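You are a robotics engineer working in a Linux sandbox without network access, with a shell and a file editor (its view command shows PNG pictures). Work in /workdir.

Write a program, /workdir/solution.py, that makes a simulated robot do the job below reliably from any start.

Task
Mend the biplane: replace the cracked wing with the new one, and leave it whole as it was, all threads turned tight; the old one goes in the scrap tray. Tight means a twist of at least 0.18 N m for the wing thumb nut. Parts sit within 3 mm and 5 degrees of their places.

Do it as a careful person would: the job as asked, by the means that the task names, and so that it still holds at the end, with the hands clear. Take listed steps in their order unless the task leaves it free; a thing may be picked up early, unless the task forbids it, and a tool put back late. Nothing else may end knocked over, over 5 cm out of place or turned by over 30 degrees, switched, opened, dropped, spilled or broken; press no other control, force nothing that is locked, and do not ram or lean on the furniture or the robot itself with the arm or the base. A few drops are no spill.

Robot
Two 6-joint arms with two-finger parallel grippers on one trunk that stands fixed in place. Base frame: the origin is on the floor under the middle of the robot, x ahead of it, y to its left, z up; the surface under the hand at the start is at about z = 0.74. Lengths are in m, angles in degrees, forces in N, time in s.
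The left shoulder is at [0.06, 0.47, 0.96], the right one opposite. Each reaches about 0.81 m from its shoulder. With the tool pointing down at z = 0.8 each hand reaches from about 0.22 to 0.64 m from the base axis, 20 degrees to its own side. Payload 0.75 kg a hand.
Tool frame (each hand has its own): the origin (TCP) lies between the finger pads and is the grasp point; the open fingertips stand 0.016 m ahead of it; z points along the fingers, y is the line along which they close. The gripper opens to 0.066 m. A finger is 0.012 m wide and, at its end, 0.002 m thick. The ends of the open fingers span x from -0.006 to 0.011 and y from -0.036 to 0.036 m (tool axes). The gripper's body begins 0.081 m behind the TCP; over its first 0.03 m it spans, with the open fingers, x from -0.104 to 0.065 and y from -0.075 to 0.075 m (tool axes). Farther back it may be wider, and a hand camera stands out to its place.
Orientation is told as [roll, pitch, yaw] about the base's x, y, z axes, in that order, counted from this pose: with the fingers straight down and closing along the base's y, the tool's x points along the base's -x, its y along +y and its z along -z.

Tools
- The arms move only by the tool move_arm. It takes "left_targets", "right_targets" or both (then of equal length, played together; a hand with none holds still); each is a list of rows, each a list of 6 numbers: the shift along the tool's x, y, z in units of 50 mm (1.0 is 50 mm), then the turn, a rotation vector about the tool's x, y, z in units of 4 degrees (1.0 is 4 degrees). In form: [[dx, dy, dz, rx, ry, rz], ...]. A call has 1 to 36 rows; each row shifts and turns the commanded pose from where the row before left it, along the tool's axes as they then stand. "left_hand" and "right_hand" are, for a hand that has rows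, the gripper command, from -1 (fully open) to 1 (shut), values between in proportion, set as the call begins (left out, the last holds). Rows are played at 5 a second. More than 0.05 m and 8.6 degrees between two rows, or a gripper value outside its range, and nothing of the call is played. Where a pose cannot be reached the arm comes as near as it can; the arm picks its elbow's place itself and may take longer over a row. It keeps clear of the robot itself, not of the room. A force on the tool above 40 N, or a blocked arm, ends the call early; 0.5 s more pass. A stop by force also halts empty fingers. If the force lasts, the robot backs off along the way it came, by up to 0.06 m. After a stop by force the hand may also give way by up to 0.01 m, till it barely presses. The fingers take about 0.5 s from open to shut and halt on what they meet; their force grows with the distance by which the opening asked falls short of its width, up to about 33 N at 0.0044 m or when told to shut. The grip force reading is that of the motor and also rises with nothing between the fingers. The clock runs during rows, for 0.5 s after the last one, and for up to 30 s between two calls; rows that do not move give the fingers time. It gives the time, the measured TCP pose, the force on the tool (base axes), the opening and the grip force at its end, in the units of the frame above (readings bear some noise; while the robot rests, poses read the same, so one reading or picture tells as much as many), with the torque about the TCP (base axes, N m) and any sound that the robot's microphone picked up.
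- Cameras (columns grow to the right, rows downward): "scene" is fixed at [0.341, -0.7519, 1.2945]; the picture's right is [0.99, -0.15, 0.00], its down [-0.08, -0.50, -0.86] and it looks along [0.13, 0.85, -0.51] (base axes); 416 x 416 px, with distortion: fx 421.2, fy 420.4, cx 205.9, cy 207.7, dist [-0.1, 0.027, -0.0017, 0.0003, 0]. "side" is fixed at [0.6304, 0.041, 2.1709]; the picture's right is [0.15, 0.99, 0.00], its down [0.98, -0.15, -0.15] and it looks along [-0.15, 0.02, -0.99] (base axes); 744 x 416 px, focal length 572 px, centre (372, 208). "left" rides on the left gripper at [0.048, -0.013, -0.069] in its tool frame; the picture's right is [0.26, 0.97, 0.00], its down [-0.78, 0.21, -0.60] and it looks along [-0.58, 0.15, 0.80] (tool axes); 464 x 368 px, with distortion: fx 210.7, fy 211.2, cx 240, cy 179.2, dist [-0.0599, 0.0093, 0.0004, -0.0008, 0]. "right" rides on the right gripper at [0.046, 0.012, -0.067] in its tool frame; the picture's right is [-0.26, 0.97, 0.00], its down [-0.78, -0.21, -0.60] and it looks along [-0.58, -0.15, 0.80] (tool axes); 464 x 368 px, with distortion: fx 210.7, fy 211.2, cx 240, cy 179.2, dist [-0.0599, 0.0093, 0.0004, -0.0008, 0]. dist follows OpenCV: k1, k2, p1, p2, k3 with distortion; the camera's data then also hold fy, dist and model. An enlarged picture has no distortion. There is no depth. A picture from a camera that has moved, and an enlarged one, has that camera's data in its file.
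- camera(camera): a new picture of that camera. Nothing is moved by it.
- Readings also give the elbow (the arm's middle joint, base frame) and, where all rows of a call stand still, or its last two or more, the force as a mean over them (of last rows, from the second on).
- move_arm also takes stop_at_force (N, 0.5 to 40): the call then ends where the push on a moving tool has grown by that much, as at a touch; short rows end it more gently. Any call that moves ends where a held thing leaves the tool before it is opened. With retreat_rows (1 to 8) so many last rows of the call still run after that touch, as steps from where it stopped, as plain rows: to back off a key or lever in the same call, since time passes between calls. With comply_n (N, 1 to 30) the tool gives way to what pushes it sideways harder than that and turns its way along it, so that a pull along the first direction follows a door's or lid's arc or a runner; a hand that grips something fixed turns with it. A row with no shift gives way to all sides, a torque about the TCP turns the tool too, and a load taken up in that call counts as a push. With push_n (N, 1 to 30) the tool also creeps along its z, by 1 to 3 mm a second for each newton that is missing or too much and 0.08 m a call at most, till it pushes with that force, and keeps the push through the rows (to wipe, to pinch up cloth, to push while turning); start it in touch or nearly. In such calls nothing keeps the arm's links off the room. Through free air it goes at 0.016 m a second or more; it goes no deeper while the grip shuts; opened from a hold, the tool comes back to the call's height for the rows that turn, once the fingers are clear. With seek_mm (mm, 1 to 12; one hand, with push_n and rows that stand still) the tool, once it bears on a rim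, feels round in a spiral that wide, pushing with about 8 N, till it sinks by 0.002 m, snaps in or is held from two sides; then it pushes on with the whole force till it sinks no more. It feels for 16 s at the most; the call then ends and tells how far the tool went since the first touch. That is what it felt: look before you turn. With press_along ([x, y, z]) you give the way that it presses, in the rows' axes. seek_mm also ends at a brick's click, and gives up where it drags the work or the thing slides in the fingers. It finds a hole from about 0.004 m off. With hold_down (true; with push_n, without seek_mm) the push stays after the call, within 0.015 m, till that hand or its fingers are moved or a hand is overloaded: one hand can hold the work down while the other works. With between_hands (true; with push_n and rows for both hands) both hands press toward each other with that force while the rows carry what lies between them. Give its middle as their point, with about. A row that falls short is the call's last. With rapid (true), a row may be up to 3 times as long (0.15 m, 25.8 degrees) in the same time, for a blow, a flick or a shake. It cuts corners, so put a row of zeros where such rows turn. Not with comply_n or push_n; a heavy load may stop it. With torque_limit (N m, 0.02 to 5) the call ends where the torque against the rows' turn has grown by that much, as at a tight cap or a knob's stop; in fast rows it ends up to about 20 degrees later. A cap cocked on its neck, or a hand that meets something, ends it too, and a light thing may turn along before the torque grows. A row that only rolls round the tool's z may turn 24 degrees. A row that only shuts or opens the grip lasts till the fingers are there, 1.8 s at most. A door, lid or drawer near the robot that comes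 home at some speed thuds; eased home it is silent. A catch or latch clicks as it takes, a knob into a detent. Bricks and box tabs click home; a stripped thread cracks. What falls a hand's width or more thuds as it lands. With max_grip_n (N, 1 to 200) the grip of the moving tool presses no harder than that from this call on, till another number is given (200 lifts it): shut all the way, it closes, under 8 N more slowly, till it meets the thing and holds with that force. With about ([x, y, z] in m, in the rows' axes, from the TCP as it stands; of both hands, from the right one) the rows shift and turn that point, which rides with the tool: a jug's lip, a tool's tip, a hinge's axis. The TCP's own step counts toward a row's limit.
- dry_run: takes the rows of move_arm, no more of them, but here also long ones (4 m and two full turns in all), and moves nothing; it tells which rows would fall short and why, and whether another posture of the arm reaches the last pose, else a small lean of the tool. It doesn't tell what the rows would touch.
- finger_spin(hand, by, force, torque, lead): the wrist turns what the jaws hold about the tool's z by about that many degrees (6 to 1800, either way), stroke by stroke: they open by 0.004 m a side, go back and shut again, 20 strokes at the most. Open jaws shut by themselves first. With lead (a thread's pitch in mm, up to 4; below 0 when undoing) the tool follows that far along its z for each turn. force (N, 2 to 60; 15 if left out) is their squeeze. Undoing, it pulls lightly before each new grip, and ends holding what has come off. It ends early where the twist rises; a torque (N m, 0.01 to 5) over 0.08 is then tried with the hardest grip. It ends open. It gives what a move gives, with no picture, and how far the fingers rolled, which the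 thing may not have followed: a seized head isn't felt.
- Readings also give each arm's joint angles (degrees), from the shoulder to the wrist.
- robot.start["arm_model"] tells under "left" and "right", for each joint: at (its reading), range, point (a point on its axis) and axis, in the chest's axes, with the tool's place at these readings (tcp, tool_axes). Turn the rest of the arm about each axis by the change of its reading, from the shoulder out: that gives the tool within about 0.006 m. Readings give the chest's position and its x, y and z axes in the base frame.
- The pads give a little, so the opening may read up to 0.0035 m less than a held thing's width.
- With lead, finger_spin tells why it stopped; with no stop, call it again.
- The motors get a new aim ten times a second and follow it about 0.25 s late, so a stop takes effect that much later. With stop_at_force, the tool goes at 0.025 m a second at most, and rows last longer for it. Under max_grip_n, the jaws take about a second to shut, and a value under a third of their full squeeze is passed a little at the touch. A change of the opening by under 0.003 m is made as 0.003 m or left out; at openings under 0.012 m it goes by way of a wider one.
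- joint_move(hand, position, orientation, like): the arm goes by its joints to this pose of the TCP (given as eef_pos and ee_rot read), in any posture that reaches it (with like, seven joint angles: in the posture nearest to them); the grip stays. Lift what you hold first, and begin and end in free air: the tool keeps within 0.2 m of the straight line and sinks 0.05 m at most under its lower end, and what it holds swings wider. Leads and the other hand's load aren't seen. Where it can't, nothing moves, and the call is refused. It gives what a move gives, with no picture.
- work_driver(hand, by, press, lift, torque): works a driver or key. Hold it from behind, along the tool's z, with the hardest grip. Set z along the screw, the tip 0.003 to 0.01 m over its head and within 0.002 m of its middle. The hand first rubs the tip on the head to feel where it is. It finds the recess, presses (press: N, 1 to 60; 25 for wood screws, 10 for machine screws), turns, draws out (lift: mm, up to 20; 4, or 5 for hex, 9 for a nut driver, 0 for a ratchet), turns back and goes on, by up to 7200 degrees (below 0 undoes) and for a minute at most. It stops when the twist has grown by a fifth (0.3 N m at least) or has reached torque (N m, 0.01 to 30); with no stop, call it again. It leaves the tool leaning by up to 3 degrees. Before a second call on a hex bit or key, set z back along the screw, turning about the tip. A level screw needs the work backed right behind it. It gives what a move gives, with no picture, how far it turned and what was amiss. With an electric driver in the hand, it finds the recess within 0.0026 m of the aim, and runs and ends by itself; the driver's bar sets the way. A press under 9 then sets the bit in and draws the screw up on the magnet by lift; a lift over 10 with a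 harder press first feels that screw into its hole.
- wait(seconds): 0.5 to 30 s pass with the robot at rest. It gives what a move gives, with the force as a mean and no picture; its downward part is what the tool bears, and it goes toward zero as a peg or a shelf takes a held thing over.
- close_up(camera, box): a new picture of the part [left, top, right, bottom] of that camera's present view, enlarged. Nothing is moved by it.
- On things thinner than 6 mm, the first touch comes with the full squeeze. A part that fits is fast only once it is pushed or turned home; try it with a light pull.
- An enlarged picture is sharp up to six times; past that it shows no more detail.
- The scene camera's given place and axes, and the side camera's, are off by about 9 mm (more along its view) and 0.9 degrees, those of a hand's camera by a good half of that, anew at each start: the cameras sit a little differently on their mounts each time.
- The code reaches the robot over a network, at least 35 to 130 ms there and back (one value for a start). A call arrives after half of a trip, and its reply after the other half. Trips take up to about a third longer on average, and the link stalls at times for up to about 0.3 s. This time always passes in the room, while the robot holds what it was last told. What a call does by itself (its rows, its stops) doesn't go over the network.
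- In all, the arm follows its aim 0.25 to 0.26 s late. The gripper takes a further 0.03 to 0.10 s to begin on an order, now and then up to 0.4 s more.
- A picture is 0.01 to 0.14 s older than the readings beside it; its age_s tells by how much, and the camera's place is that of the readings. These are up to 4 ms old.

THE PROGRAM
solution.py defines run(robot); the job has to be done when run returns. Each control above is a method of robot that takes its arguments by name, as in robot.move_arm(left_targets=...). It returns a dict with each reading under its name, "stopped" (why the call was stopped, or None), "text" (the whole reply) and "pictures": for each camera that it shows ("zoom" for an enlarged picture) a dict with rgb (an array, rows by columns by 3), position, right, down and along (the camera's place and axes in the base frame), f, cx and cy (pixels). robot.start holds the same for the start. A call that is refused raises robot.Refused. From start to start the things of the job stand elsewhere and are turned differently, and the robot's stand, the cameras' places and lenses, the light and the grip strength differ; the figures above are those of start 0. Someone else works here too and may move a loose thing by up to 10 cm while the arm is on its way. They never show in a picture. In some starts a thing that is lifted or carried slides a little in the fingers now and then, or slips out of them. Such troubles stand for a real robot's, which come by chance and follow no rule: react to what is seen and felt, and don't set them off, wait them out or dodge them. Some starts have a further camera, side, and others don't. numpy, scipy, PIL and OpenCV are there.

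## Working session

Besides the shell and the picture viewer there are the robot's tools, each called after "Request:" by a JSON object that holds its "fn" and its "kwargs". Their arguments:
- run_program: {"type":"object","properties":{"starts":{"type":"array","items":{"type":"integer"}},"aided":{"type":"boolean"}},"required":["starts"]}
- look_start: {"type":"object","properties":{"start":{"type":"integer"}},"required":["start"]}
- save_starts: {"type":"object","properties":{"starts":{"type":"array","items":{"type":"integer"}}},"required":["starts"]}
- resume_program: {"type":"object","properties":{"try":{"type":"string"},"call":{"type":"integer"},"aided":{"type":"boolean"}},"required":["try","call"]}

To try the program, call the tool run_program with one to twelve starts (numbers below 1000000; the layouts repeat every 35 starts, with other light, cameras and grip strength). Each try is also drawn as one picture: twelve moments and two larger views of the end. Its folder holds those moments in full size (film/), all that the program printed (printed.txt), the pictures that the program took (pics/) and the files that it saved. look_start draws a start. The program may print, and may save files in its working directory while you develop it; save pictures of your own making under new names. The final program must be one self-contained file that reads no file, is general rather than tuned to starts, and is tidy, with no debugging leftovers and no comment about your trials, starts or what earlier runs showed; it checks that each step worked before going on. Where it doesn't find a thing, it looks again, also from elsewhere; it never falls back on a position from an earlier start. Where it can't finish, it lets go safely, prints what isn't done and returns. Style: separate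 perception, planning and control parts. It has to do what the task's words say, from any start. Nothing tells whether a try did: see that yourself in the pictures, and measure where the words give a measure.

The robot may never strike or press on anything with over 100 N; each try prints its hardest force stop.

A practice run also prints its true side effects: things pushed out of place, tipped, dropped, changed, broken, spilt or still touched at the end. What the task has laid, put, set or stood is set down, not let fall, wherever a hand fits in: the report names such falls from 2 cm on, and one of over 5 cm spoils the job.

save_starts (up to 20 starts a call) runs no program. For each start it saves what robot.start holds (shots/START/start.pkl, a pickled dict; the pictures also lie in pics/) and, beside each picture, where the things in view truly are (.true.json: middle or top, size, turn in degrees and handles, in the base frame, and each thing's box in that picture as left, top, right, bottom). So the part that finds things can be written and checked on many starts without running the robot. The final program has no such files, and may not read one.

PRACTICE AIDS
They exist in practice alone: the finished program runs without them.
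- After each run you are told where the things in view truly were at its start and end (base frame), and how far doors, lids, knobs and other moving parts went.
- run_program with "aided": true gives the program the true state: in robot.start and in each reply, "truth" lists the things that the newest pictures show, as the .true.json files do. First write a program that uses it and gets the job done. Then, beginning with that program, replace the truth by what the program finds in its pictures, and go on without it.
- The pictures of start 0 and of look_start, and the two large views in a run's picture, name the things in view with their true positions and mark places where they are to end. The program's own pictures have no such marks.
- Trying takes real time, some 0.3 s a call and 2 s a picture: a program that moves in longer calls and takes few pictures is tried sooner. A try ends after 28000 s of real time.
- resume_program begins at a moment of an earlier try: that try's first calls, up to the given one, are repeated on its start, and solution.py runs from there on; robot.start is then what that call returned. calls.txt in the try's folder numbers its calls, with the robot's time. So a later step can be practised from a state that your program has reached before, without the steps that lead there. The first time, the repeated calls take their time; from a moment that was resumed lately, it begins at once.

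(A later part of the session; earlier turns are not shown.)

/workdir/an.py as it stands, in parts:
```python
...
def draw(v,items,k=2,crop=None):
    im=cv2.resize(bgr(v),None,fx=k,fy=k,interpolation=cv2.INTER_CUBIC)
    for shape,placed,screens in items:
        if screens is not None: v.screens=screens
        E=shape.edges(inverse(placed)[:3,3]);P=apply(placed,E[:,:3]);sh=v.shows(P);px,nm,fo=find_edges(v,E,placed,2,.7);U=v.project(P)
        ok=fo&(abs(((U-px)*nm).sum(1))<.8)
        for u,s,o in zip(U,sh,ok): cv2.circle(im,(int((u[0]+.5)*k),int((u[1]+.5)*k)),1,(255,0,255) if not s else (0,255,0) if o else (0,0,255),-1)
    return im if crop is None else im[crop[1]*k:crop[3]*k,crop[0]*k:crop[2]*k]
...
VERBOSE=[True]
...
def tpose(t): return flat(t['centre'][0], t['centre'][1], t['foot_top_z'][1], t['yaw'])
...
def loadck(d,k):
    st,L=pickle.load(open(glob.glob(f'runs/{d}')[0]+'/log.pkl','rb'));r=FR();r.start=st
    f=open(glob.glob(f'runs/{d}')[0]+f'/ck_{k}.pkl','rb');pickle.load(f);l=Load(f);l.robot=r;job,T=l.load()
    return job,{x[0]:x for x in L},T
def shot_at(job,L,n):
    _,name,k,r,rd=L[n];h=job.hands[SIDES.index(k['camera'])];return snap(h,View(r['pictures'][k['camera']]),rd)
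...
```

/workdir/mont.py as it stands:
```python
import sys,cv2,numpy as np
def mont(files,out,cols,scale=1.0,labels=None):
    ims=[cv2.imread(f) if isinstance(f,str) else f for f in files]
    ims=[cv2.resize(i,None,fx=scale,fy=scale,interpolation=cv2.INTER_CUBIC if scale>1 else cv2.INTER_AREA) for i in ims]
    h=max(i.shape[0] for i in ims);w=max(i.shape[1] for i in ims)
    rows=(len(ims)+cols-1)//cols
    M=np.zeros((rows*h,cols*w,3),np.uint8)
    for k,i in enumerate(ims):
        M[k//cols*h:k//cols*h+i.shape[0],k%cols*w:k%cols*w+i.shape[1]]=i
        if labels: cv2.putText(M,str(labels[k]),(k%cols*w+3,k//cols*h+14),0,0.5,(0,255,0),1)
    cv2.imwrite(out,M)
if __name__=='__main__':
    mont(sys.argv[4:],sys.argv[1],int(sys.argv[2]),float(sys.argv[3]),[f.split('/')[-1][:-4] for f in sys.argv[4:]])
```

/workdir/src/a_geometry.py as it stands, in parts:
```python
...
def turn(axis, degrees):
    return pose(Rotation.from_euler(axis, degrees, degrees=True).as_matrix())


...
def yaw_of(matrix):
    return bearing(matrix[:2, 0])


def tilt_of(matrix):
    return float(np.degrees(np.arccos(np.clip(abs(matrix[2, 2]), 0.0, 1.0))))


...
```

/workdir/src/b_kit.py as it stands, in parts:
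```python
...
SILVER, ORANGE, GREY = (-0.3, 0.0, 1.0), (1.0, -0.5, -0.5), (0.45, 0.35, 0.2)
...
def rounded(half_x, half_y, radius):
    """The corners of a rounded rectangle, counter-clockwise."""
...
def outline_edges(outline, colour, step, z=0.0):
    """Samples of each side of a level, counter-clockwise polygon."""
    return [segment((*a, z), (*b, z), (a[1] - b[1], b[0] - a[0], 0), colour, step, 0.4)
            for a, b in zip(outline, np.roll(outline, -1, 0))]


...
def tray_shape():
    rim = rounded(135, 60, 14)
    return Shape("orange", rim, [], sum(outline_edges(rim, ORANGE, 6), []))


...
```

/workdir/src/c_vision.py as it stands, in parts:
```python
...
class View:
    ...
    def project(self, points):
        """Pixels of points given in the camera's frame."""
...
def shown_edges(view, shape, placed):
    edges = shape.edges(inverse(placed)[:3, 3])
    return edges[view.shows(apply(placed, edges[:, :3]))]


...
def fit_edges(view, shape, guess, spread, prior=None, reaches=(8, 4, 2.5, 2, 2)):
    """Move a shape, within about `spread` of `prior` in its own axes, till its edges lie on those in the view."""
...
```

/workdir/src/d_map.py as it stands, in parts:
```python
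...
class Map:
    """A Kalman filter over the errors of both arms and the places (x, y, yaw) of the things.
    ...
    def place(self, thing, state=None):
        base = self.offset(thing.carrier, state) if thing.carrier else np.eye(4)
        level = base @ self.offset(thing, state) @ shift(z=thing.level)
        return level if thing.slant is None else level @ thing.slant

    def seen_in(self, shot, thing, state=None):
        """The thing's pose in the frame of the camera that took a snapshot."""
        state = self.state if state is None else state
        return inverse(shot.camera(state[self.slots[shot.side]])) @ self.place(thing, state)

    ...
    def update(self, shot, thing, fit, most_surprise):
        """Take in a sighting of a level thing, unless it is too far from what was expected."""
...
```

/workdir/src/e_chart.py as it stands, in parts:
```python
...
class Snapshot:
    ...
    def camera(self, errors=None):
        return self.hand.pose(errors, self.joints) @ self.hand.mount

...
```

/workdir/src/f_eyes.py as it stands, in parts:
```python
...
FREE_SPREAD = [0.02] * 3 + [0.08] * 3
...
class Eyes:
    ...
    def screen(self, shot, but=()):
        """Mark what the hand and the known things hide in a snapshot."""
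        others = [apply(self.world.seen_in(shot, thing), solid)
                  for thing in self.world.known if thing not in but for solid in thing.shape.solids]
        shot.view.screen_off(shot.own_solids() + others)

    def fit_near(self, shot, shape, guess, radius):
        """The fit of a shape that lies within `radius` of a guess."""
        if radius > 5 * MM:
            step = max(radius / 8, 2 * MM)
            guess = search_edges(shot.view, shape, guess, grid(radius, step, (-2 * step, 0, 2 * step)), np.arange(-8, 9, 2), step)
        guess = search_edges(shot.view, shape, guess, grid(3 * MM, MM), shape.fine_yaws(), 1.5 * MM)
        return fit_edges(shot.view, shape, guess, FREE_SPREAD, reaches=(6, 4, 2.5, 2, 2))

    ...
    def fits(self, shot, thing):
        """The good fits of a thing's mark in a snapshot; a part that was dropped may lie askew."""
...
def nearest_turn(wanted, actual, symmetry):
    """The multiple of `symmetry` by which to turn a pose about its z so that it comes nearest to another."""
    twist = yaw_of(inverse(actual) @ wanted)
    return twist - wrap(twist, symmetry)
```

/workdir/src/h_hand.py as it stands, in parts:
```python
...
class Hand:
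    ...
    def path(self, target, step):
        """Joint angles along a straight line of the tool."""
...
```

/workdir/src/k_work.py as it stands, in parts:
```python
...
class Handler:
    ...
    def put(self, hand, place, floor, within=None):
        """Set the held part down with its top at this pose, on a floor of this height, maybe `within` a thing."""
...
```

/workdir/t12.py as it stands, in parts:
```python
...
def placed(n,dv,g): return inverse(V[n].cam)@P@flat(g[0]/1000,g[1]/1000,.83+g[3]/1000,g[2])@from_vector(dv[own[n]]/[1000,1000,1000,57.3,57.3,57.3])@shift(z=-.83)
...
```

View /workdir/tmp/a.png

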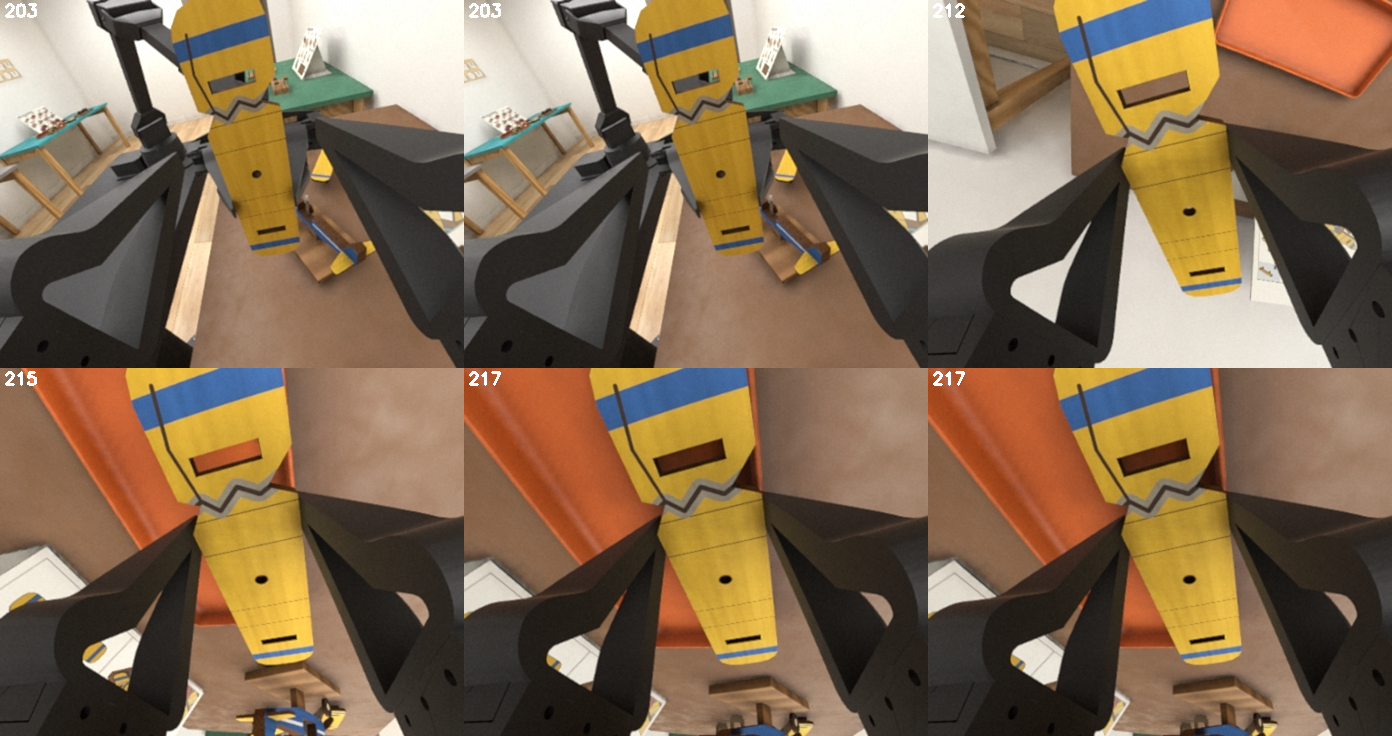

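```bash
cd /workdir && cat an.py; cat blob.py; cat ed.py; cat src/e_chart.py; sed -n '1,40p' runs/027_start50/out.txt | cut -c1-200
```

```text
import pickle,sys,glob,os,numpy as np
src=''.join(open(f).read() for f in sorted(glob.glob('src/[a-y]_*.py')))
exec(compile(src,'all','exec'))
np.set_printoptions(precision=3, suppress=True, linewidth=200)
from mont import mont
S6=np.array([1000,1000,1000,57.3,57.3,57.3])
def bgr(v): return v.rgb[...,::-1].astype(np.uint8).copy()
def draw(v,items,k=2,crop=None):
    im=cv2.resize(bgr(v),None,fx=k,fy=k,interpolation=cv2.INTER_CUBIC)
    for shape,placed,screens in items:
        if screens is not None: v.screens=screens
        E=shape.edges(inverse(placed)[:3,3]);P=apply(placed,E[:,:3]);sh=v.shows(P);px,nm,fo=find_edges(v,E,placed,2,.7);U=v.project(P)
        ok=fo&(abs(((U-px)*nm).sum(1))<.8)
        for u,s,o in zip(U,sh,ok): cv2.circle(im,(int((u[0]+.5)*k),int((u[1]+.5)*k)),1,(255,0,255) if not s else (0,255,0) if o else (0,0,255),-1)
    return im if crop is None else im[crop[1]*k:crop[3]*k,crop[0]*k:crop[2]*k]
def trace(*a):
    if VERBOSE[0]: print(*a)
VERBOSE=[True]
def extra(r): return ''
class FR: pass
def loadrun(d):
    st,L=pickle.load(open(glob.glob(f'runs/{d}')[0]+'/log.pkl','rb')); r=FR(); r.start=st
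    T={}
    for x in [st]+[l[3] for l in L]:
        for t in x.get('truth') or []:
            if 'centre' in t: T.setdefault(t['name'],t)
    return Link(r),L,T
def tpose(t): return flat(t['centre'][0], t['centre'][1], t['foot_top_z'][1], t['yaw'])
def pics(L): return [(n,k['camera'],View(r['pictures'][k['camera']]),rd) for n,name,k,r,rd in L if name=='camera']
def snap(h,v,rd):
    h.link.readings=rd;h.link.picture=lambda c:v;return Snapshot(h)
import io
class Load(pickle.Unpickler):
    def persistent_load(self,n): return self.robot if n=='robot' else None if n=='none' else globals()[n]
def loadck(d,k):
    st,L=pickle.load(open(glob.glob(f'runs/{d}')[0]+'/log.pkl','rb'));r=FR();r.start=st
    f=open(glob.glob(f'runs/{d}')[0]+f'/ck_{k}.pkl','rb');pickle.load(f);l=Load(f);l.robot=r;job,T=l.load()
    return job,{x[0]:x for x in L},T
def shot_at(job,L,n):
    _,name,k,r,rd=L[n];h=job.hands[SIDES.index(k['camera'])];return snap(h,View(r['pictures'][k['camera']]),rd)
def probe(*a): pass
import sys,pickle,base64,zlib,glob
f=glob.glob(f'runs/{sys.argv[1]}*/ck_{sys.argv[2]}.pkl')[0]
open('blob.txt','w').write('BLOB=%r\n'%base64.b64encode(zlib.compress(open(f,'rb').read())).decode());print(f,'call',pickle.load(open(f,'rb')))
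def sub(p,a,b,n=1):
    p=__import__('glob').glob(f'src/{p}_*.py')[0];s=open(p).read()
    assert a in s,(p,a)
    open(p,'w').write(s.replace(a,b) if n==0 else s.replace(a,b,n))
def between(p,a,b,new):
    p=__import__('glob').glob(f'src/{p}_*.py')[0];s=open(p).read();i=s.index(a);j=s.index(b,i) if b else len(s)
    open(p,'w').write(s[:i]+new+s[j:])
# =============================================================================
# Perception: the table from above, by colour
# =============================================================================

CELL = 4 * MM
CELLS = np.stack(np.meshgrid(np.arange(0.10, 0.92, CELL), np.arange(-0.80, 0.88, CELL), indexing="ij"), -1)
UNSEEN, OTHER, BARE, PALE = 0, 1, 2, 3
PAINTS = {"yellow": 4, "red": 5, "orange": 6}


def classify(view):
    """Sort the pixels by their colour, taking that of the table in the same picture as the measure."""
    red, green, blue = np.moveaxis(view.blurred(0.7), -1, 0)
    hue, saturation = (green - blue) / np.maximum(red - blue, 1), (red - blue) / np.maximum(red, 1)
    brown = (red > 60) & (hue > 0.3) & (hue < 0.5) & (saturation > 0.25) & (saturation < 0.62)
    labels = np.full(red.shape, OTHER, np.uint8)
    if brown.sum() < 500:
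        return labels
    hue, saturation, light = hue - np.median(hue[brown]), saturation - np.median(saturation[brown]), red / np.median(red[brown])
    labels[(abs(hue) < 0.055) & (abs(saturation) < 0.12) & (light > 0.55) & (light < 1.4)] = BARE
    labels[(saturation < -0.2) & (light > 0.85)] = PALE
    vivid = (saturation > 0.12) & (light > 0.6)
    labels[vivid & (hue > 0.15)] = PAINTS["yellow"]
    labels[vivid & (hue < -0.22)] = PAINTS["red"]
    labels[vivid & (hue >= -0.22) & (hue < -0.03) & (saturation > 0.18)] = PAINTS["orange"]
    return labels


def stencil(polygon, yaw, margin=0.0):
    """A polygon, turned and widened, as a kernel of cells about its origin."""
    half = int((np.linalg.norm(polygon, axis=1).max() + 0.03) / CELL)
    corners = polygon @ turn("z", yaw)[:2, :2].T / CELL + half
    fine = np.zeros((4 * (2 * half + 1),) * 2, np.uint8)
    corners = np.rint(4 * corners[:, ::-1] + 1.5).astype(np.int32)
    cv2.fillPoly(fine, [corners], 1)
    if margin:
        cv2.polylines(fine, [corners], True, 1, int(8 * margin / CELL))
    return cv2.resize(fine.astype(np.float32), None, fx=0.25, fy=0.25, interpolation=cv2.INTER_AREA)


class Snapshot:
    """A picture from a hand's camera, with the posture in which it was taken."""

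    def __init__(self, hand):
        self.hand, self.side, self.joints = hand, hand.side, hand.joints()
        self.fingers = [apply(inverse(hand.mount), solid) for solid in Fingers(hand.reading("width")).solids]
        self.load, self.load_pose = hand.load, hand.load_pose
        self.view = hand.link.picture(hand.side)
        self._labels = None

    def camera(self, errors=None):
        return self.hand.pose(errors, self.joints) @ self.hand.mount

    def own_solids(self):
        """The fingers and what they hold, in the camera's frame."""
        held = self.load.shape.solids if self.load else []
        return self.fingers + [apply(inverse(self.hand.mount) @ self.load_pose, solid) for solid in held]

    def chart(self, z):
        """The colour that shows at each cell of a level plane."""
        if self._labels is None:
            self._labels = classify(self.view)
        camera = self.camera()
        points = apply(inverse(camera), np.dstack([CELLS, np.full(CELLS.shape[:2], z)]))
        near = np.linalg.norm(points, axis=-1) < 2.8 * (camera[2, 3] - z)
        labels = self._labels[self.view.indices(self.view.project(points[near]))]
        chart = np.full(near.shape, UNSEEN, np.uint8)
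        chart[near] = np.where(self.view.shows(points[near]), labels, UNSEEN)
        return chart


def find_patches(chart, shape, count=2):
    """Where the shape's patch of paint stands out from its surroundings: score, x, y and yaw of the best places."""
    painted = chart == PAINTS[shape.paint]
    inside = np.where(painted, 1.0, np.where(chart == UNSEEN, 0.0, -0.6)).astype(np.float32)
    around = np.select([painted | (chart == PALE), chart == BARE, chart == OTHER], [-1.0, 1.0, 0.5]).astype(np.float32)
    yaws, scores = np.arange(0.0, shape.symmetry, 6.0), []
    for yaw in yaws:
        body = stencil(shape.patch, yaw)
        ring = stencil(shape.patch, yaw, 12 * MM) - stencil(shape.patch, yaw, 3 * MM)
        fill = cv2.filter2D(inside, -1, body / body.sum(), borderType=cv2.BORDER_CONSTANT)
        frame = cv2.filter2D(around, -1, ring / ring.sum(), borderType=cv2.BORDER_CONSTANT)
        scores.append(np.where(fill > 0.25, fill + frame, 0.0))
    best, best_yaw = np.max(scores, 0), yaws[np.argmax(scores, 0)]
    found = []
    while len(found) < count and best.max() > 0.6:
        cell = np.unravel_index(np.argmax(best), best.shape)
        found.append((float(best[cell]), *CELLS[cell], best_yaw[cell]))
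        best[np.linalg.norm(CELLS - CELLS[cell], axis=-1) < 0.05] = 0
    return found


def chart_heights(charts):
    """A rough height above the table for each cell: none where it shows bare, much where something pale stands."""
    charts = np.array(charts)
    bare = ((charts == BARE).sum(0) > 0.45 * (charts != UNSEEN).sum(0)).astype(np.uint8)
    for operation, size in ((cv2.MORPH_CLOSE, 3), (cv2.MORPH_OPEN, 7)):
        bare = cv2.morphologyEx(bare, operation, np.ones((size, size), np.uint8))
    pale = ((charts == PALE).any(0) & (bare == 0)).astype(np.uint8)
    for operation, size in ((cv2.MORPH_OPEN, 3), (cv2.MORPH_CLOSE, 21)):
        pale = cv2.morphologyEx(pale, operation, np.ones((size, size), np.uint8))
    return np.where(pale > 0, 0.3, np.where(bare > 0, 0.0, 0.03)).astype(np.float32)


0 ===== 0 find the things t 0.0
1 move left [ 299.81  470.12 1070.  ] [-1.59  1.62 -1.8  -0.    0.2  -0.2 ] [0.6, -0.6, 0.5]
2 move right [ 343.41  -50.19 1070.  ] [-0.49 -1.49  4.7   0.4  -0.3  -0.11] [10.2, 14.0, 5.7]
3 move right [ 280.19  -99.88 1070.  ] [-0.31 -1.28 -0.6   0.    0.3   0.3 ] [5.0, 6.2, 4.2]
5 move right [ 310.19  -99.88 1070.  ] [ 1.69  0.22 -0.3  -0.19 -0.3  -0.17] [3.0, 4.6, 2.9]
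7 move right [ 310.19 -469.88 1070.  ] [ 1.09 -0.78 -2.7  -0.    0.3  -0.  ] [-1.2, 0.5, 1.2]
9 move right [ 280.19 -469.88 1070.  ] [-1.61  1.12  1.9  -0.1  -0.5   0.11] [4.1, -0.4, 0.2]
11 move left [ 279.81  100.12 1070.  ] [ 0.71 -0.48  1.2  -0.3  -0.2   0.24] [-0.6, 0.5, -0.6]
13 move left [ 309.81  100.12 1070.  ] [-0.19 -0.58  0.5   0.28 -0.2  -0.19] [1.0, -2.5, 1.3]
15 move left [ 309.81  470.12 1070.  ] [ 1.91 -0.38 -1.4   0.    0.3   0.1 ] [-1.0, -1.0, 2.2]
17 move left [ 279.81  470.12 1070.  ] [ 0.01  0.02  3.   -0.   -0.6   0.  ] [1.2, -0.1, -1.5]
19 move left [404. 396. 960.] [ 0.1  -0.3   1.6  -0.09 -0.39  0.25] [-0.2, 0.2, -0.7]
20 guess new wing [396. 404. 760.] 296 0.98
20 enter new wing [395.06 404.54 760.14] 2.2 askew False on stud False
20 update new wing 296 0.98 [ 0.03  0.01 -0.02 -2.12 -0.43 -0.  ] 0.8
21 move left [ 398.24  395.37 1046.  ] [-0.75  0.43  0.31 -0.05  0.11 -0.02] [-0.3, 0.2, -0.9]
22 move left [ 448.  168. 1046.] [ 0.32 -1.57 -0.38 -0.08 -0.04 -0.09] [-8.7, 7.4, -5.9]
23 guess upper wing [456. 172. 846.] 170 0.82
23 facing [(43, np.float64(0.15)), (89, np.float64(0.73))]
23 update upper wing 170 0.82 [-0.   -0.    0.56 -0.31  0.14  0.  ] 0.2
23 guess scrap tray [ 468. -196.  762.] 89 0.85
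23 update scrap tray 89 0.85 [-0.    0.02 -2.86 -0.38 -0.11 -0.  ] 0.0
23 no sight upper wing 54 0.5
23 update scrap tray 88 0.85 [-0.01  0.03  0.08  0.03 -0.02  0.03] 0.0
23 update upper wing 146 0.87 [14.22 21.81  3.6   0.73  0.4  -4.66] 17.2
23 update biplane 81 0.67 [-9.02 -3.34  0.7  -1.12 -3.51  2.39] 167.2
23 update biplane 81 0.67 [-8.66 -3.37  0.56 -1.05 -3.52  2.39] 16.9
23 no sight thumb nut 15 0.0
23 update scrap tray 120 0.92 [ -0.12  -1.78 -11.27  -1.92  -1.13  -0.06] 51.3
23 update scrap tray 120 0.92 [ -0.14  -2.04 -11.08  -1.93  -1.11  -0.1 ] 24.7
23 update scrap tray 93 0.7 [ 27.9  -18.68  -4.34  -6.51   1.17  -2.05] 144.2
23 update scrap tray 93 0.7 [ 28.61 -18.16  -5.25  -6.53   1.07  -2.04] 42.0
23 update upper wing 225 0.89 [14.82  9.32  1.59 -0.6  -2.53 -1.92] 37.5
23 update upper wing 225 0.89 [14.43  9.55  1.62 -0.58 -2.51 -1.92] 14.7
23 update biplane 100 0.76 [ 0.05  0.22 -0.21  1.61 -2.17 -0.94] 4.9
23 no sight thumb nut 13 0.03
23 update new wing 295 0.97 [-4.26 -9.08  6.06 -0.6  -0.28 -0.32] 12.1
23 update upper wing 222 0.88 [ 1.8  -2.2   2.45 -0.38 -0.87  0.03] 8.2
23 update biplane 108 0.84 [ 4.1  -1.31  4.08  0.44 -1.99 -0.52] 14.7
23 no sight thumb nut 16 0.14
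```

```bash
cd /workdir && sed -n '41,56p' runs/027_start50/out.txt | cut -c1-200; grep -h "update scrap" runs/02[3-7]*/out.txt | awk '$1>150' | cut -c1-120; cat > tmp/t1.py <<'E'
import sys;sys.path.insert(0,'.')
from an import *
job,L,T=loadck('027_start50',5)
print(job.world.place(job.kit.tray)[:3,3],yaw_of(job.world.place(job.kit.tray)))
ims=[]
for n in [k for k in L if L[k][1]=='camera' and L[k][2]['camera']=='right' and (20<k<35 or 205<k<216)]:
    s=shot_at(job,L,n);job.eyes.screen(s,but=[job.kit.tray])
    g=job.world.seen_in(s,job.kit.tray);f=job.eyes.fit_near(s,job.kit.tray.shape,g,0.016)
    print(n,f.matched,f.share,(s.camera()@f.placed)[:3,3])
    ims.append(draw(s.view,[(job.kit.tray.shape,f.placed,None)],k=2))
cv2.imwrite('tmp/a.png',np.hstack(ims[:2]))
E
python3 tmp/t1.py
```

```text
23 no sight scrap tray 62 0.19
23 update new wing 219 0.96 [-1.75 -0.06  0.06 -2.04  0.39  0.02] 5.1
23 no sight upper wing 58 0.0
23 no sight biplane 17 0.0
23 no sight thumb nut 35 0.38
23 update new wing 172 0.96 [-0.09  1.18  2.05 -1.44  0.23  0.06] 4.5
24 move left [ 427.75  145.42 1070.  ] [ 0.61 -0.52 -3.55  0.05  0.09  0.11] [-11.6, 8.8, -8.7]
25 move left [ 299.81  470.12 1070.  ] [ 0.4  -0.17 -1.29  0.05  0.55 -0.17] [0.6, 0.9, 1.1]
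26 move right [ 458.65 -183.19  962.  ] [ 0.88  1.92 -0.37  0.27 -0.05  0.02] [-3.7, -3.3, -2.7]
27 update scrap tray 102 0.9 [-26.65 -15.01   8.05   4.38   0.15   1.92] 130.7
27 update scrap tray 102 0.9 [-27.01 -13.89   8.27   4.45   0.07   1.88] 62.1
28 move right [ 458.65 -183.19  962.  ] [ 0.9   0.09  1.35  0.07 -0.1  -0.22] [-1.7, -1.4, -1.8]
29 update scrap tray 80 0.85 [-32.64 -14.37   9.29   5.7    1.47   2.04] 30.4
29 update scrap tray 80 0.85 [-32.65 -14.36   9.29   5.7    1.47   2.04] 29.5
29 ===== 1 bring the plane within reach t 71.1
30 move right [ 459.63 -181.11 1070.  ] [-1.28 -1.26  0.81  0.02  0.09 -0.04] [7.8, 5.2, 4.9]
170 update scrap tray 42 0.84 [  3.73 -14.47   2.71   2.56  -0.25   0.89] 67.1
170 update scrap tray 42 0.84 [  3.58 -14.49   2.55   2.56  -0.25   0.89] 6.8
237 update scrap tray 41 0.85 [  5.99 -24.89   3.43   3.12   0.48  -0.22] 110.2
237 update scrap tray 41 0.85 [  7.1  -24.04   2.93   3.17   0.5   -0.18] 18.9
192 update scrap tray 56 0.88 [ -0.61 -15.05  -2.27   3.21  -0.93   0.24] 177.2
192 update scrap tray 56 0.88 [ -0.68 -14.98  -2.66   3.2   -0.93   0.23] 26.5
187 update scrap tray 63 0.9 [ -1.31 -15.98  -5.86   1.81  -0.94   0.67] 19.4
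191 update scrap tray 35 0.84 [  1.66 -16.28   2.12   2.74   0.11  -0.26] 9.7
158 update scrap tray 58 0.88 [-8.52 -1.78 -7.    1.03 -0.51 -0.79] 28.5
158 update scrap tray 58 0.88 [-8.48 -1.74 -7.06  1.03 -0.51 -0.78] 15.9
198 update scrap tray 52 0.85 [10.79 16.5   4.78 -4.01  0.63 -0.03] 146.6
198 update scrap tray 52 0.85 [11.05 16.26  4.71 -4.02  0.63 -0.07] 52.5
184 update scrap tray 44 0.8 [ 11.06 -18.54   9.56   3.44  -2.04  -0.47] 46.8
184 update scrap tray 44 0.8 [ 11.06 -18.54   9.55   3.44  -2.04  -0.47] 46.3
200 update scrap tray 71 0.92 [  0.03 -15.45  -5.99   2.16  -1.54   0.69] 24.8
184 update scrap tray 40 0.64 [10.05 13.96 12.83  3.01  3.19  1.18] 52.7
184 update scrap tray 40 0.64 [10.4  14.12 13.19  3.01  3.1   1.18] 20.0
196 update scrap tray 80 0.84 [-7.39 -5.32  3.3   2.85  0.82 -3.07] 67.4
196 update scrap tray 80 0.84 [-7.4  -5.22  3.57  2.83  0.8  -3.05] 13.6
212 update scrap tray 58 0.57 [ 18.35  11.97 -10.15  -0.44  -1.77   0.72] 147.5
212 update scrap tray 58 0.57 [ 18.27  11.88 -10.48  -0.44  -1.75   0.72] 7.7
207 update scrap tray 51 0.82 [-2.85 -2.11 -1.42  0.3   0.42 -0.26] 3.7
219 update scrap tray 112 0.91 [ 1.02 -1.51 -0.36  0.14 -0.31  0.16] 4.0
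199 update scrap tray 61 0.85 [-8.24 -2.31  3.54  0.51 -0.35 -0.59] 9.7
202 update scrap tray 34 0.57 [-0.86  8.2  -2.57  1.54  2.65  2.08] 62.4
202 update scrap tray 34 0.57 [-0.78  8.13 -2.56  1.53  2.66  2.07] 19.0
211 update scrap tray 112 0.92 [ 7.46 -3.46  0.1  -1.5  -0.35 -2.12] 44.1
211 update scrap tray 112 0.92 [ 7.52 -3.38  0.14 -1.51 -0.36 -2.12] 5.2
205 update scrap tray 82 0.79 [  4.47   3.9  -20.09   1.58  -0.22  -0.28] 160.1
205 update scrap tray 82 0.79 [  4.35   3.7  -20.3    1.56  -0.21  -0.28] 101.7
207 update scrap tray 47 0.57 [-6.47 10.1   4.84  0.97  0.32  0.06] 3.5
219 update scrap tray 112 0.91 [ 4.55 -6.63  1.26  2.01 -0.86  0.27] 26.7
219 update scrap tray 112 0.91 [ 4.45 -6.63  1.25  2.01 -0.87  0.27] 19.7
[ 0.479 -0.209  0.762] 89.55257824710851
27 102 0.9 [ 0.478 -0.207  0.767]
29 80 0.85 [ 0.479 -0.211  0.768]
212 69 0.7307692307692307 [ 0.467 -0.189  0.75 ]
215 42 0.3 [ 0.494 -0.218  0.766]
```

View /workdir/tmp/a.png

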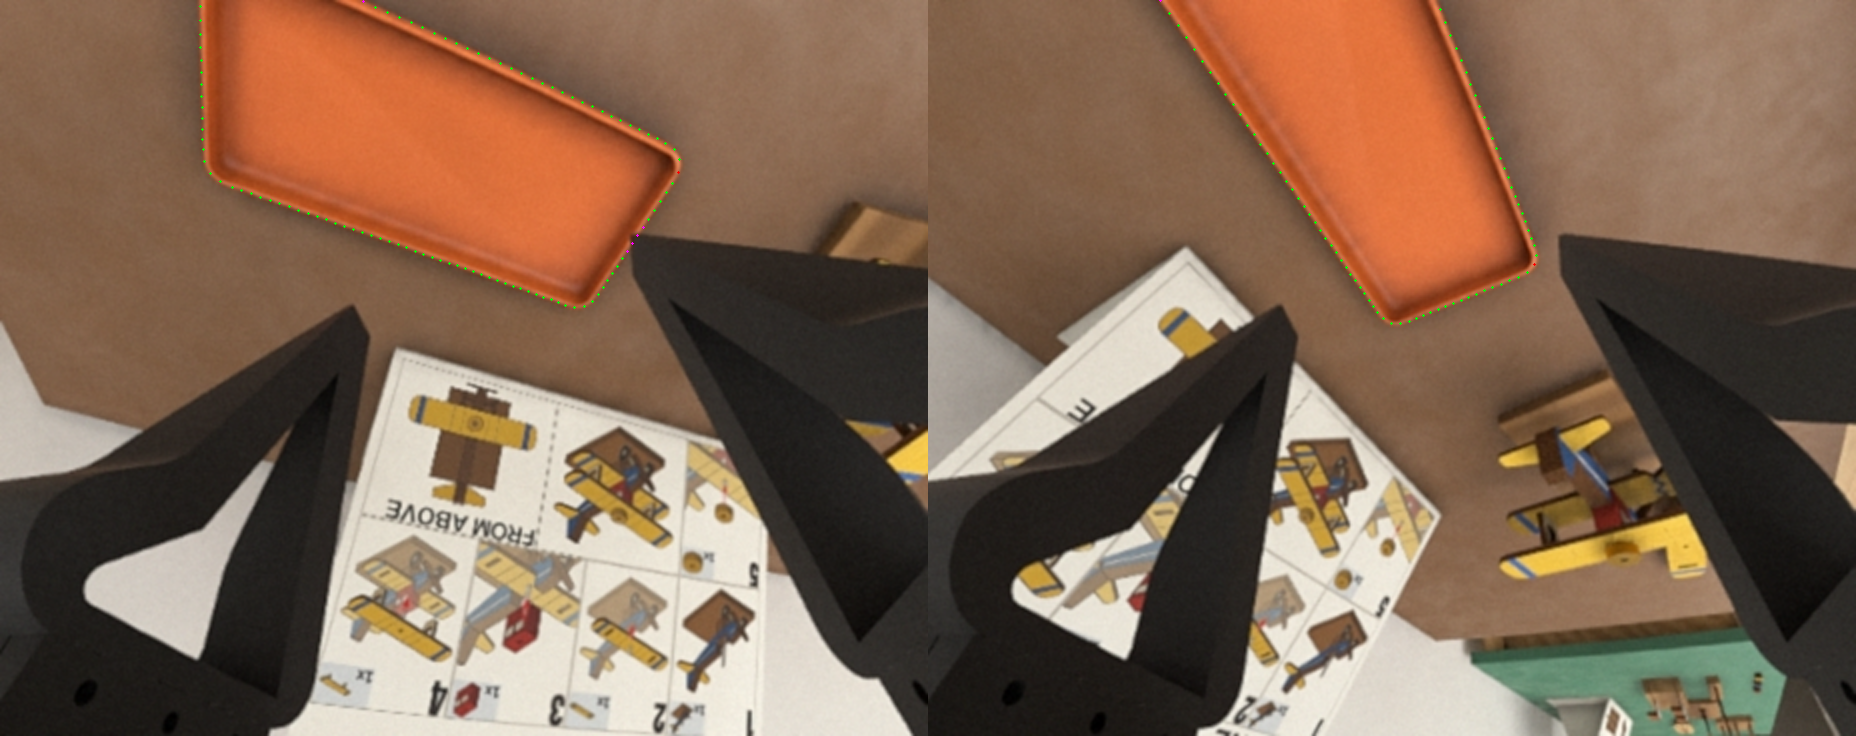

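```bash
cd /workdir && cat > tmp/t1.py <<'E'
import sys;sys.path.insert(0,'.')
from an import *
job,L,T=loadck('027_start50',5)
print([t for t in job.link.start['truth'] if 'tray' in t['name']])
ims=[]
for n in [4,6,8,10,12,14]:
    s=shot_at(job,L,n);job.eyes.screen(s,but=[job.kit.tray])
    g=job.world.seen_in(s,job.kit.tray);f=job.eyes.fit_near(s,job.kit.tray.shape,g,0.016)
    print(n,f.matched,f.share,(s.camera()@f.placed)[:3,3],tilt_of(s.camera()@f.placed))
    u=s.view.project(f.placed[:3,3]).astype(int);x=int(np.clip(u[0]-110,0,464-220));y=int(np.clip(u[1]-75,0,368-150))
    ims.append(draw(s.view,[(job.kit.tray.shape,f.placed,None)],k=3,crop=(x,y,x+220,y+150)))
cv2.imwrite('tmp/a.png',np.vstack([np.hstack(ims[:3]),np.hstack(ims[3:])]))
E
python3 tmp/t1.py
```

```text
[{'name': 'scrap tray', 'top': [0.5, -0.2, 0.744], 'size': [0.26, 0.11], 'yaw': -90.0}, {'name': 'scrap tray', 'centre': [0.5, -0.2, 0.751], 'size': [0.27, 0.12, 0.022], 'yaw': -90.0, 'tilt': 0, 'foot_top_z': [0.74, 0.762]}]
4 89 0.85 [ 0.467 -0.211  0.758] 0.30614625253594224
6 120 0.918918918918919 [ 0.467 -0.22   0.756] 0.7307234924244621
8 95 0.8571428571428571 [ 0.463 -0.184  0.77 ] 3.074801055318109
10 8 0.25 [ 0.461 -0.186  0.767] 0.7479254534022849
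12 0 0.0 [ 0.497 -0.228  0.758] 3.4150945850063763e-06
14 78 0.8 [ 0.46  -0.228  0.751] 5.882120135302266
```

View /workdir/tmp/a.png

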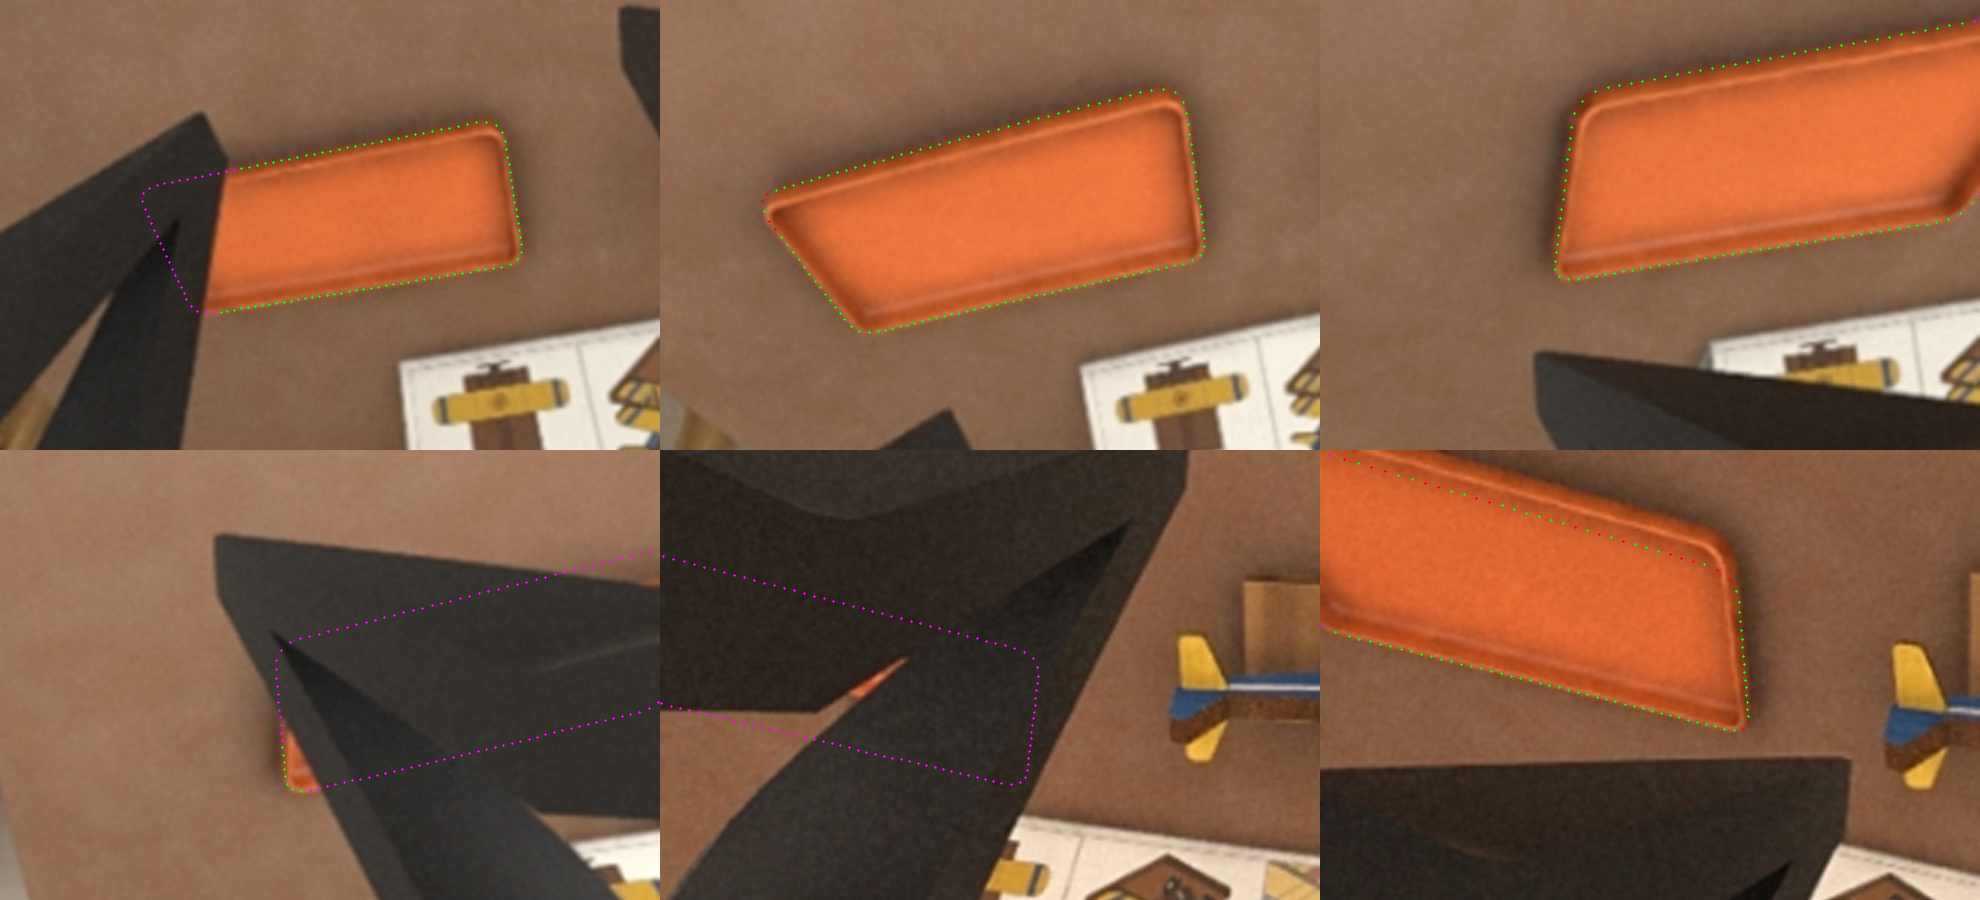

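```bash
cd /workdir && cat > tmp/t2.py <<'E'
import sys;sys.path.insert(0,'.')
from an import *
import an
VERBOSE[0]=False
class Tray(Shape):
    def __init__(self,inset,footz,topz,grow,rad):
        rim=rounded(135+grow,60+grow,rad);foot=rounded(135-inset,60-inset,max(rad-inset,2))
        super().__init__("orange",rim,[])
        self.tops,self.feet=outline_edges(rim,ORANGE,6,topz),outline_edges(foot,ORANGE,6,footz)
    def edges(self,eye):
        out=[]
        for t,f in zip(self.tops,self.feet):
            n=np.cross(t[0][3:6],t[0][:3]-f[0][:3])
            out+=f if (eye-t[0][:3])@n>0 else t
        return np.array(out)
data=[]
for d in sorted(glob.glob('runs/02[3-7]*')):
    try: job,L,T=loadck(d[5:],1)
    except Exception as e: continue
    tp=tpose([t for t in job.link.start['truth'] if 'tray' in t['name'] and 'centre' in t][0])
    ns=[k for k in L if L[k][1]=='camera' and L[k][2]['camera']=='right' and k<34]
    data.append((job,[shot_at(job,L,n) for n in ns],tp,job.world.state.copy(),job.world.place(job.kit.tray)))
print(len(data))
cache={}
def score(shape):
    tot=[];sh=[]
    for i,(job,shots,tp,st,est) in enumerate(data):
        w=job.world;tray=job.kit.tray;fits=[]
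        for j,s in enumerate(shots):
            if (i,j) not in cache:
                w.state=st.copy();job.eyes.screen(s,but=[tray]);cache[i,j]=None
                g=w.seen_in(s,tray)
                if len(shown_edges(s.view,shape,g))>60:
                    f=max((job.eyes.fit_near(s,shape,g,r) for r in (.016,.03)),key=lambda f:f.matched)
                    if f.share>.7: cache[i,j]=f.placed
            if cache[i,j] is not None: fits.append((s,fit_edges(s.view,shape,cache[i,j],FREE_SPREAD,reaches=(4,2.5,2,2))))
        w.state=np.zeros_like(st);w.covariance=Map(job.kit.things).covariance;w.last_seen_from={}
        w.put(tray,tp@turn('z',nearest_turn(est,tp,180)),.0005,.3)
        for s,f in fits:
            got=[];an.trace=lambda *a:got.append(a[-1]);w.update(s,tray,f,1e9);tot.append(got[-1]);sh.append(f.share)
    return len(tot),round(np.mean(np.minimum(tot,50)),1),round(np.median(tot),1),round(np.mean(sh),3)
for p in [(3,-20,-1,0,12),(0,-22,0,0,14),(3,-22,0,0,14),(6,-22,0,0,14),(9,-22,0,0,14),(3,-16,0,0,14),(3,-20,-1,0,9),(3,-20,-1,-1,12),(3,-20,-1,1,12),(3,-20,-3,0,12)]:
    print(p,score(Tray(*p)),flush=True)
print('old',score(tray_shape()))
E
time python3 tmp/t2.py
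```

```text
Traceback (most recent call last):
  File "/workdir/tmp/t2.py", line 22, in <module>
    data.append((job,[shot_at(job,L,n) for n in ns],tp,job.world.state.copy(),job.world.place(job.kit.tray)))
                                                                              ~~~~~~~~~~~~~~~^^^^^^^^^^^^^^
  File "all", line 530, in place
AttributeError: 'Thing' object has no attribute 'slant'

real	0m1.751s
user	0m0.966s
sys	0m0.154s
```

```bash
cd /workdir && sed -i 's/^    tp=tpose/    for th in job.kit.things: th.__dict__.setdefault("slant",None)\n    tp=tpose/' tmp/t2.py && time python3 tmp/t2.py
```

```text
Traceback (most recent call last):
  File "/workdir/tmp/t2.py", line 21, in <module>
    tp=tpose([t for t in job.link.start['truth'] if 'tray' in t['name'] and 'centre' in t][0])
             ~~~~~~~~~~~~~~~~~~~~~~~~~~~~~~~~~~~~~~~~~~~~~~~~~~~~~~~~~~~~~~~~~~~~~~~~~~~~~^^^
IndexError: list index out of range

real	0m2.539s
user	0m1.252s
sys	0m0.343s
```

```bash
cd /workdir && sed -i "s/^    tp=tpose(.*/    if 'scrap tray' not in T: continue\n    tp=tpose(T['scrap tray'])/" tmp/t2.py && time python3 tmp/t2.py
```

```text
20
(3, -20, -1, 0, 12) (69, np.float64(4.5), np.float64(3.3), np.float64(0.89))
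(0, -22, 0, 0, 14) (69, np.float64(29.6), np.float64(28.3), np.float64(0.872))
(3, -22, 0, 0, 14) (69, np.float64(8.4), np.float64(6.7), np.float64(0.884))
(6, -22, 0, 0, 14) (69, np.float64(9.3), np.float64(6.1), np.float64(0.887))
(9, -22, 0, 0, 14) (69, np.float64(29.2), np.float64(33.3), np.float64(0.885))
(3, -16, 0, 0, 14) (69, np.float64(9.4), np.float64(6.7), np.float64(0.886))
(3, -20, -1, 0, 9) (69, np.float64(4.5), np.float64(3.2), np.float64(0.879))
(3, -20, -1, -1, 12) (69, np.float64(7.7), np.float64(5.0), np.float64(0.881))
(3, -20, -1, 1, 12) (69, np.float64(4.3), np.float64(3.4), np.float64(0.891))
(3, -20, -3, 0, 12) (69, np.float64(7.1), np.float64(4.9), np.float64(0.891))
old (69, np.float64(38.4), np.float64(50.0), np.float64(0.802))
real	1m41.817s
user	1m16.209s
sys	0m10.815s
```

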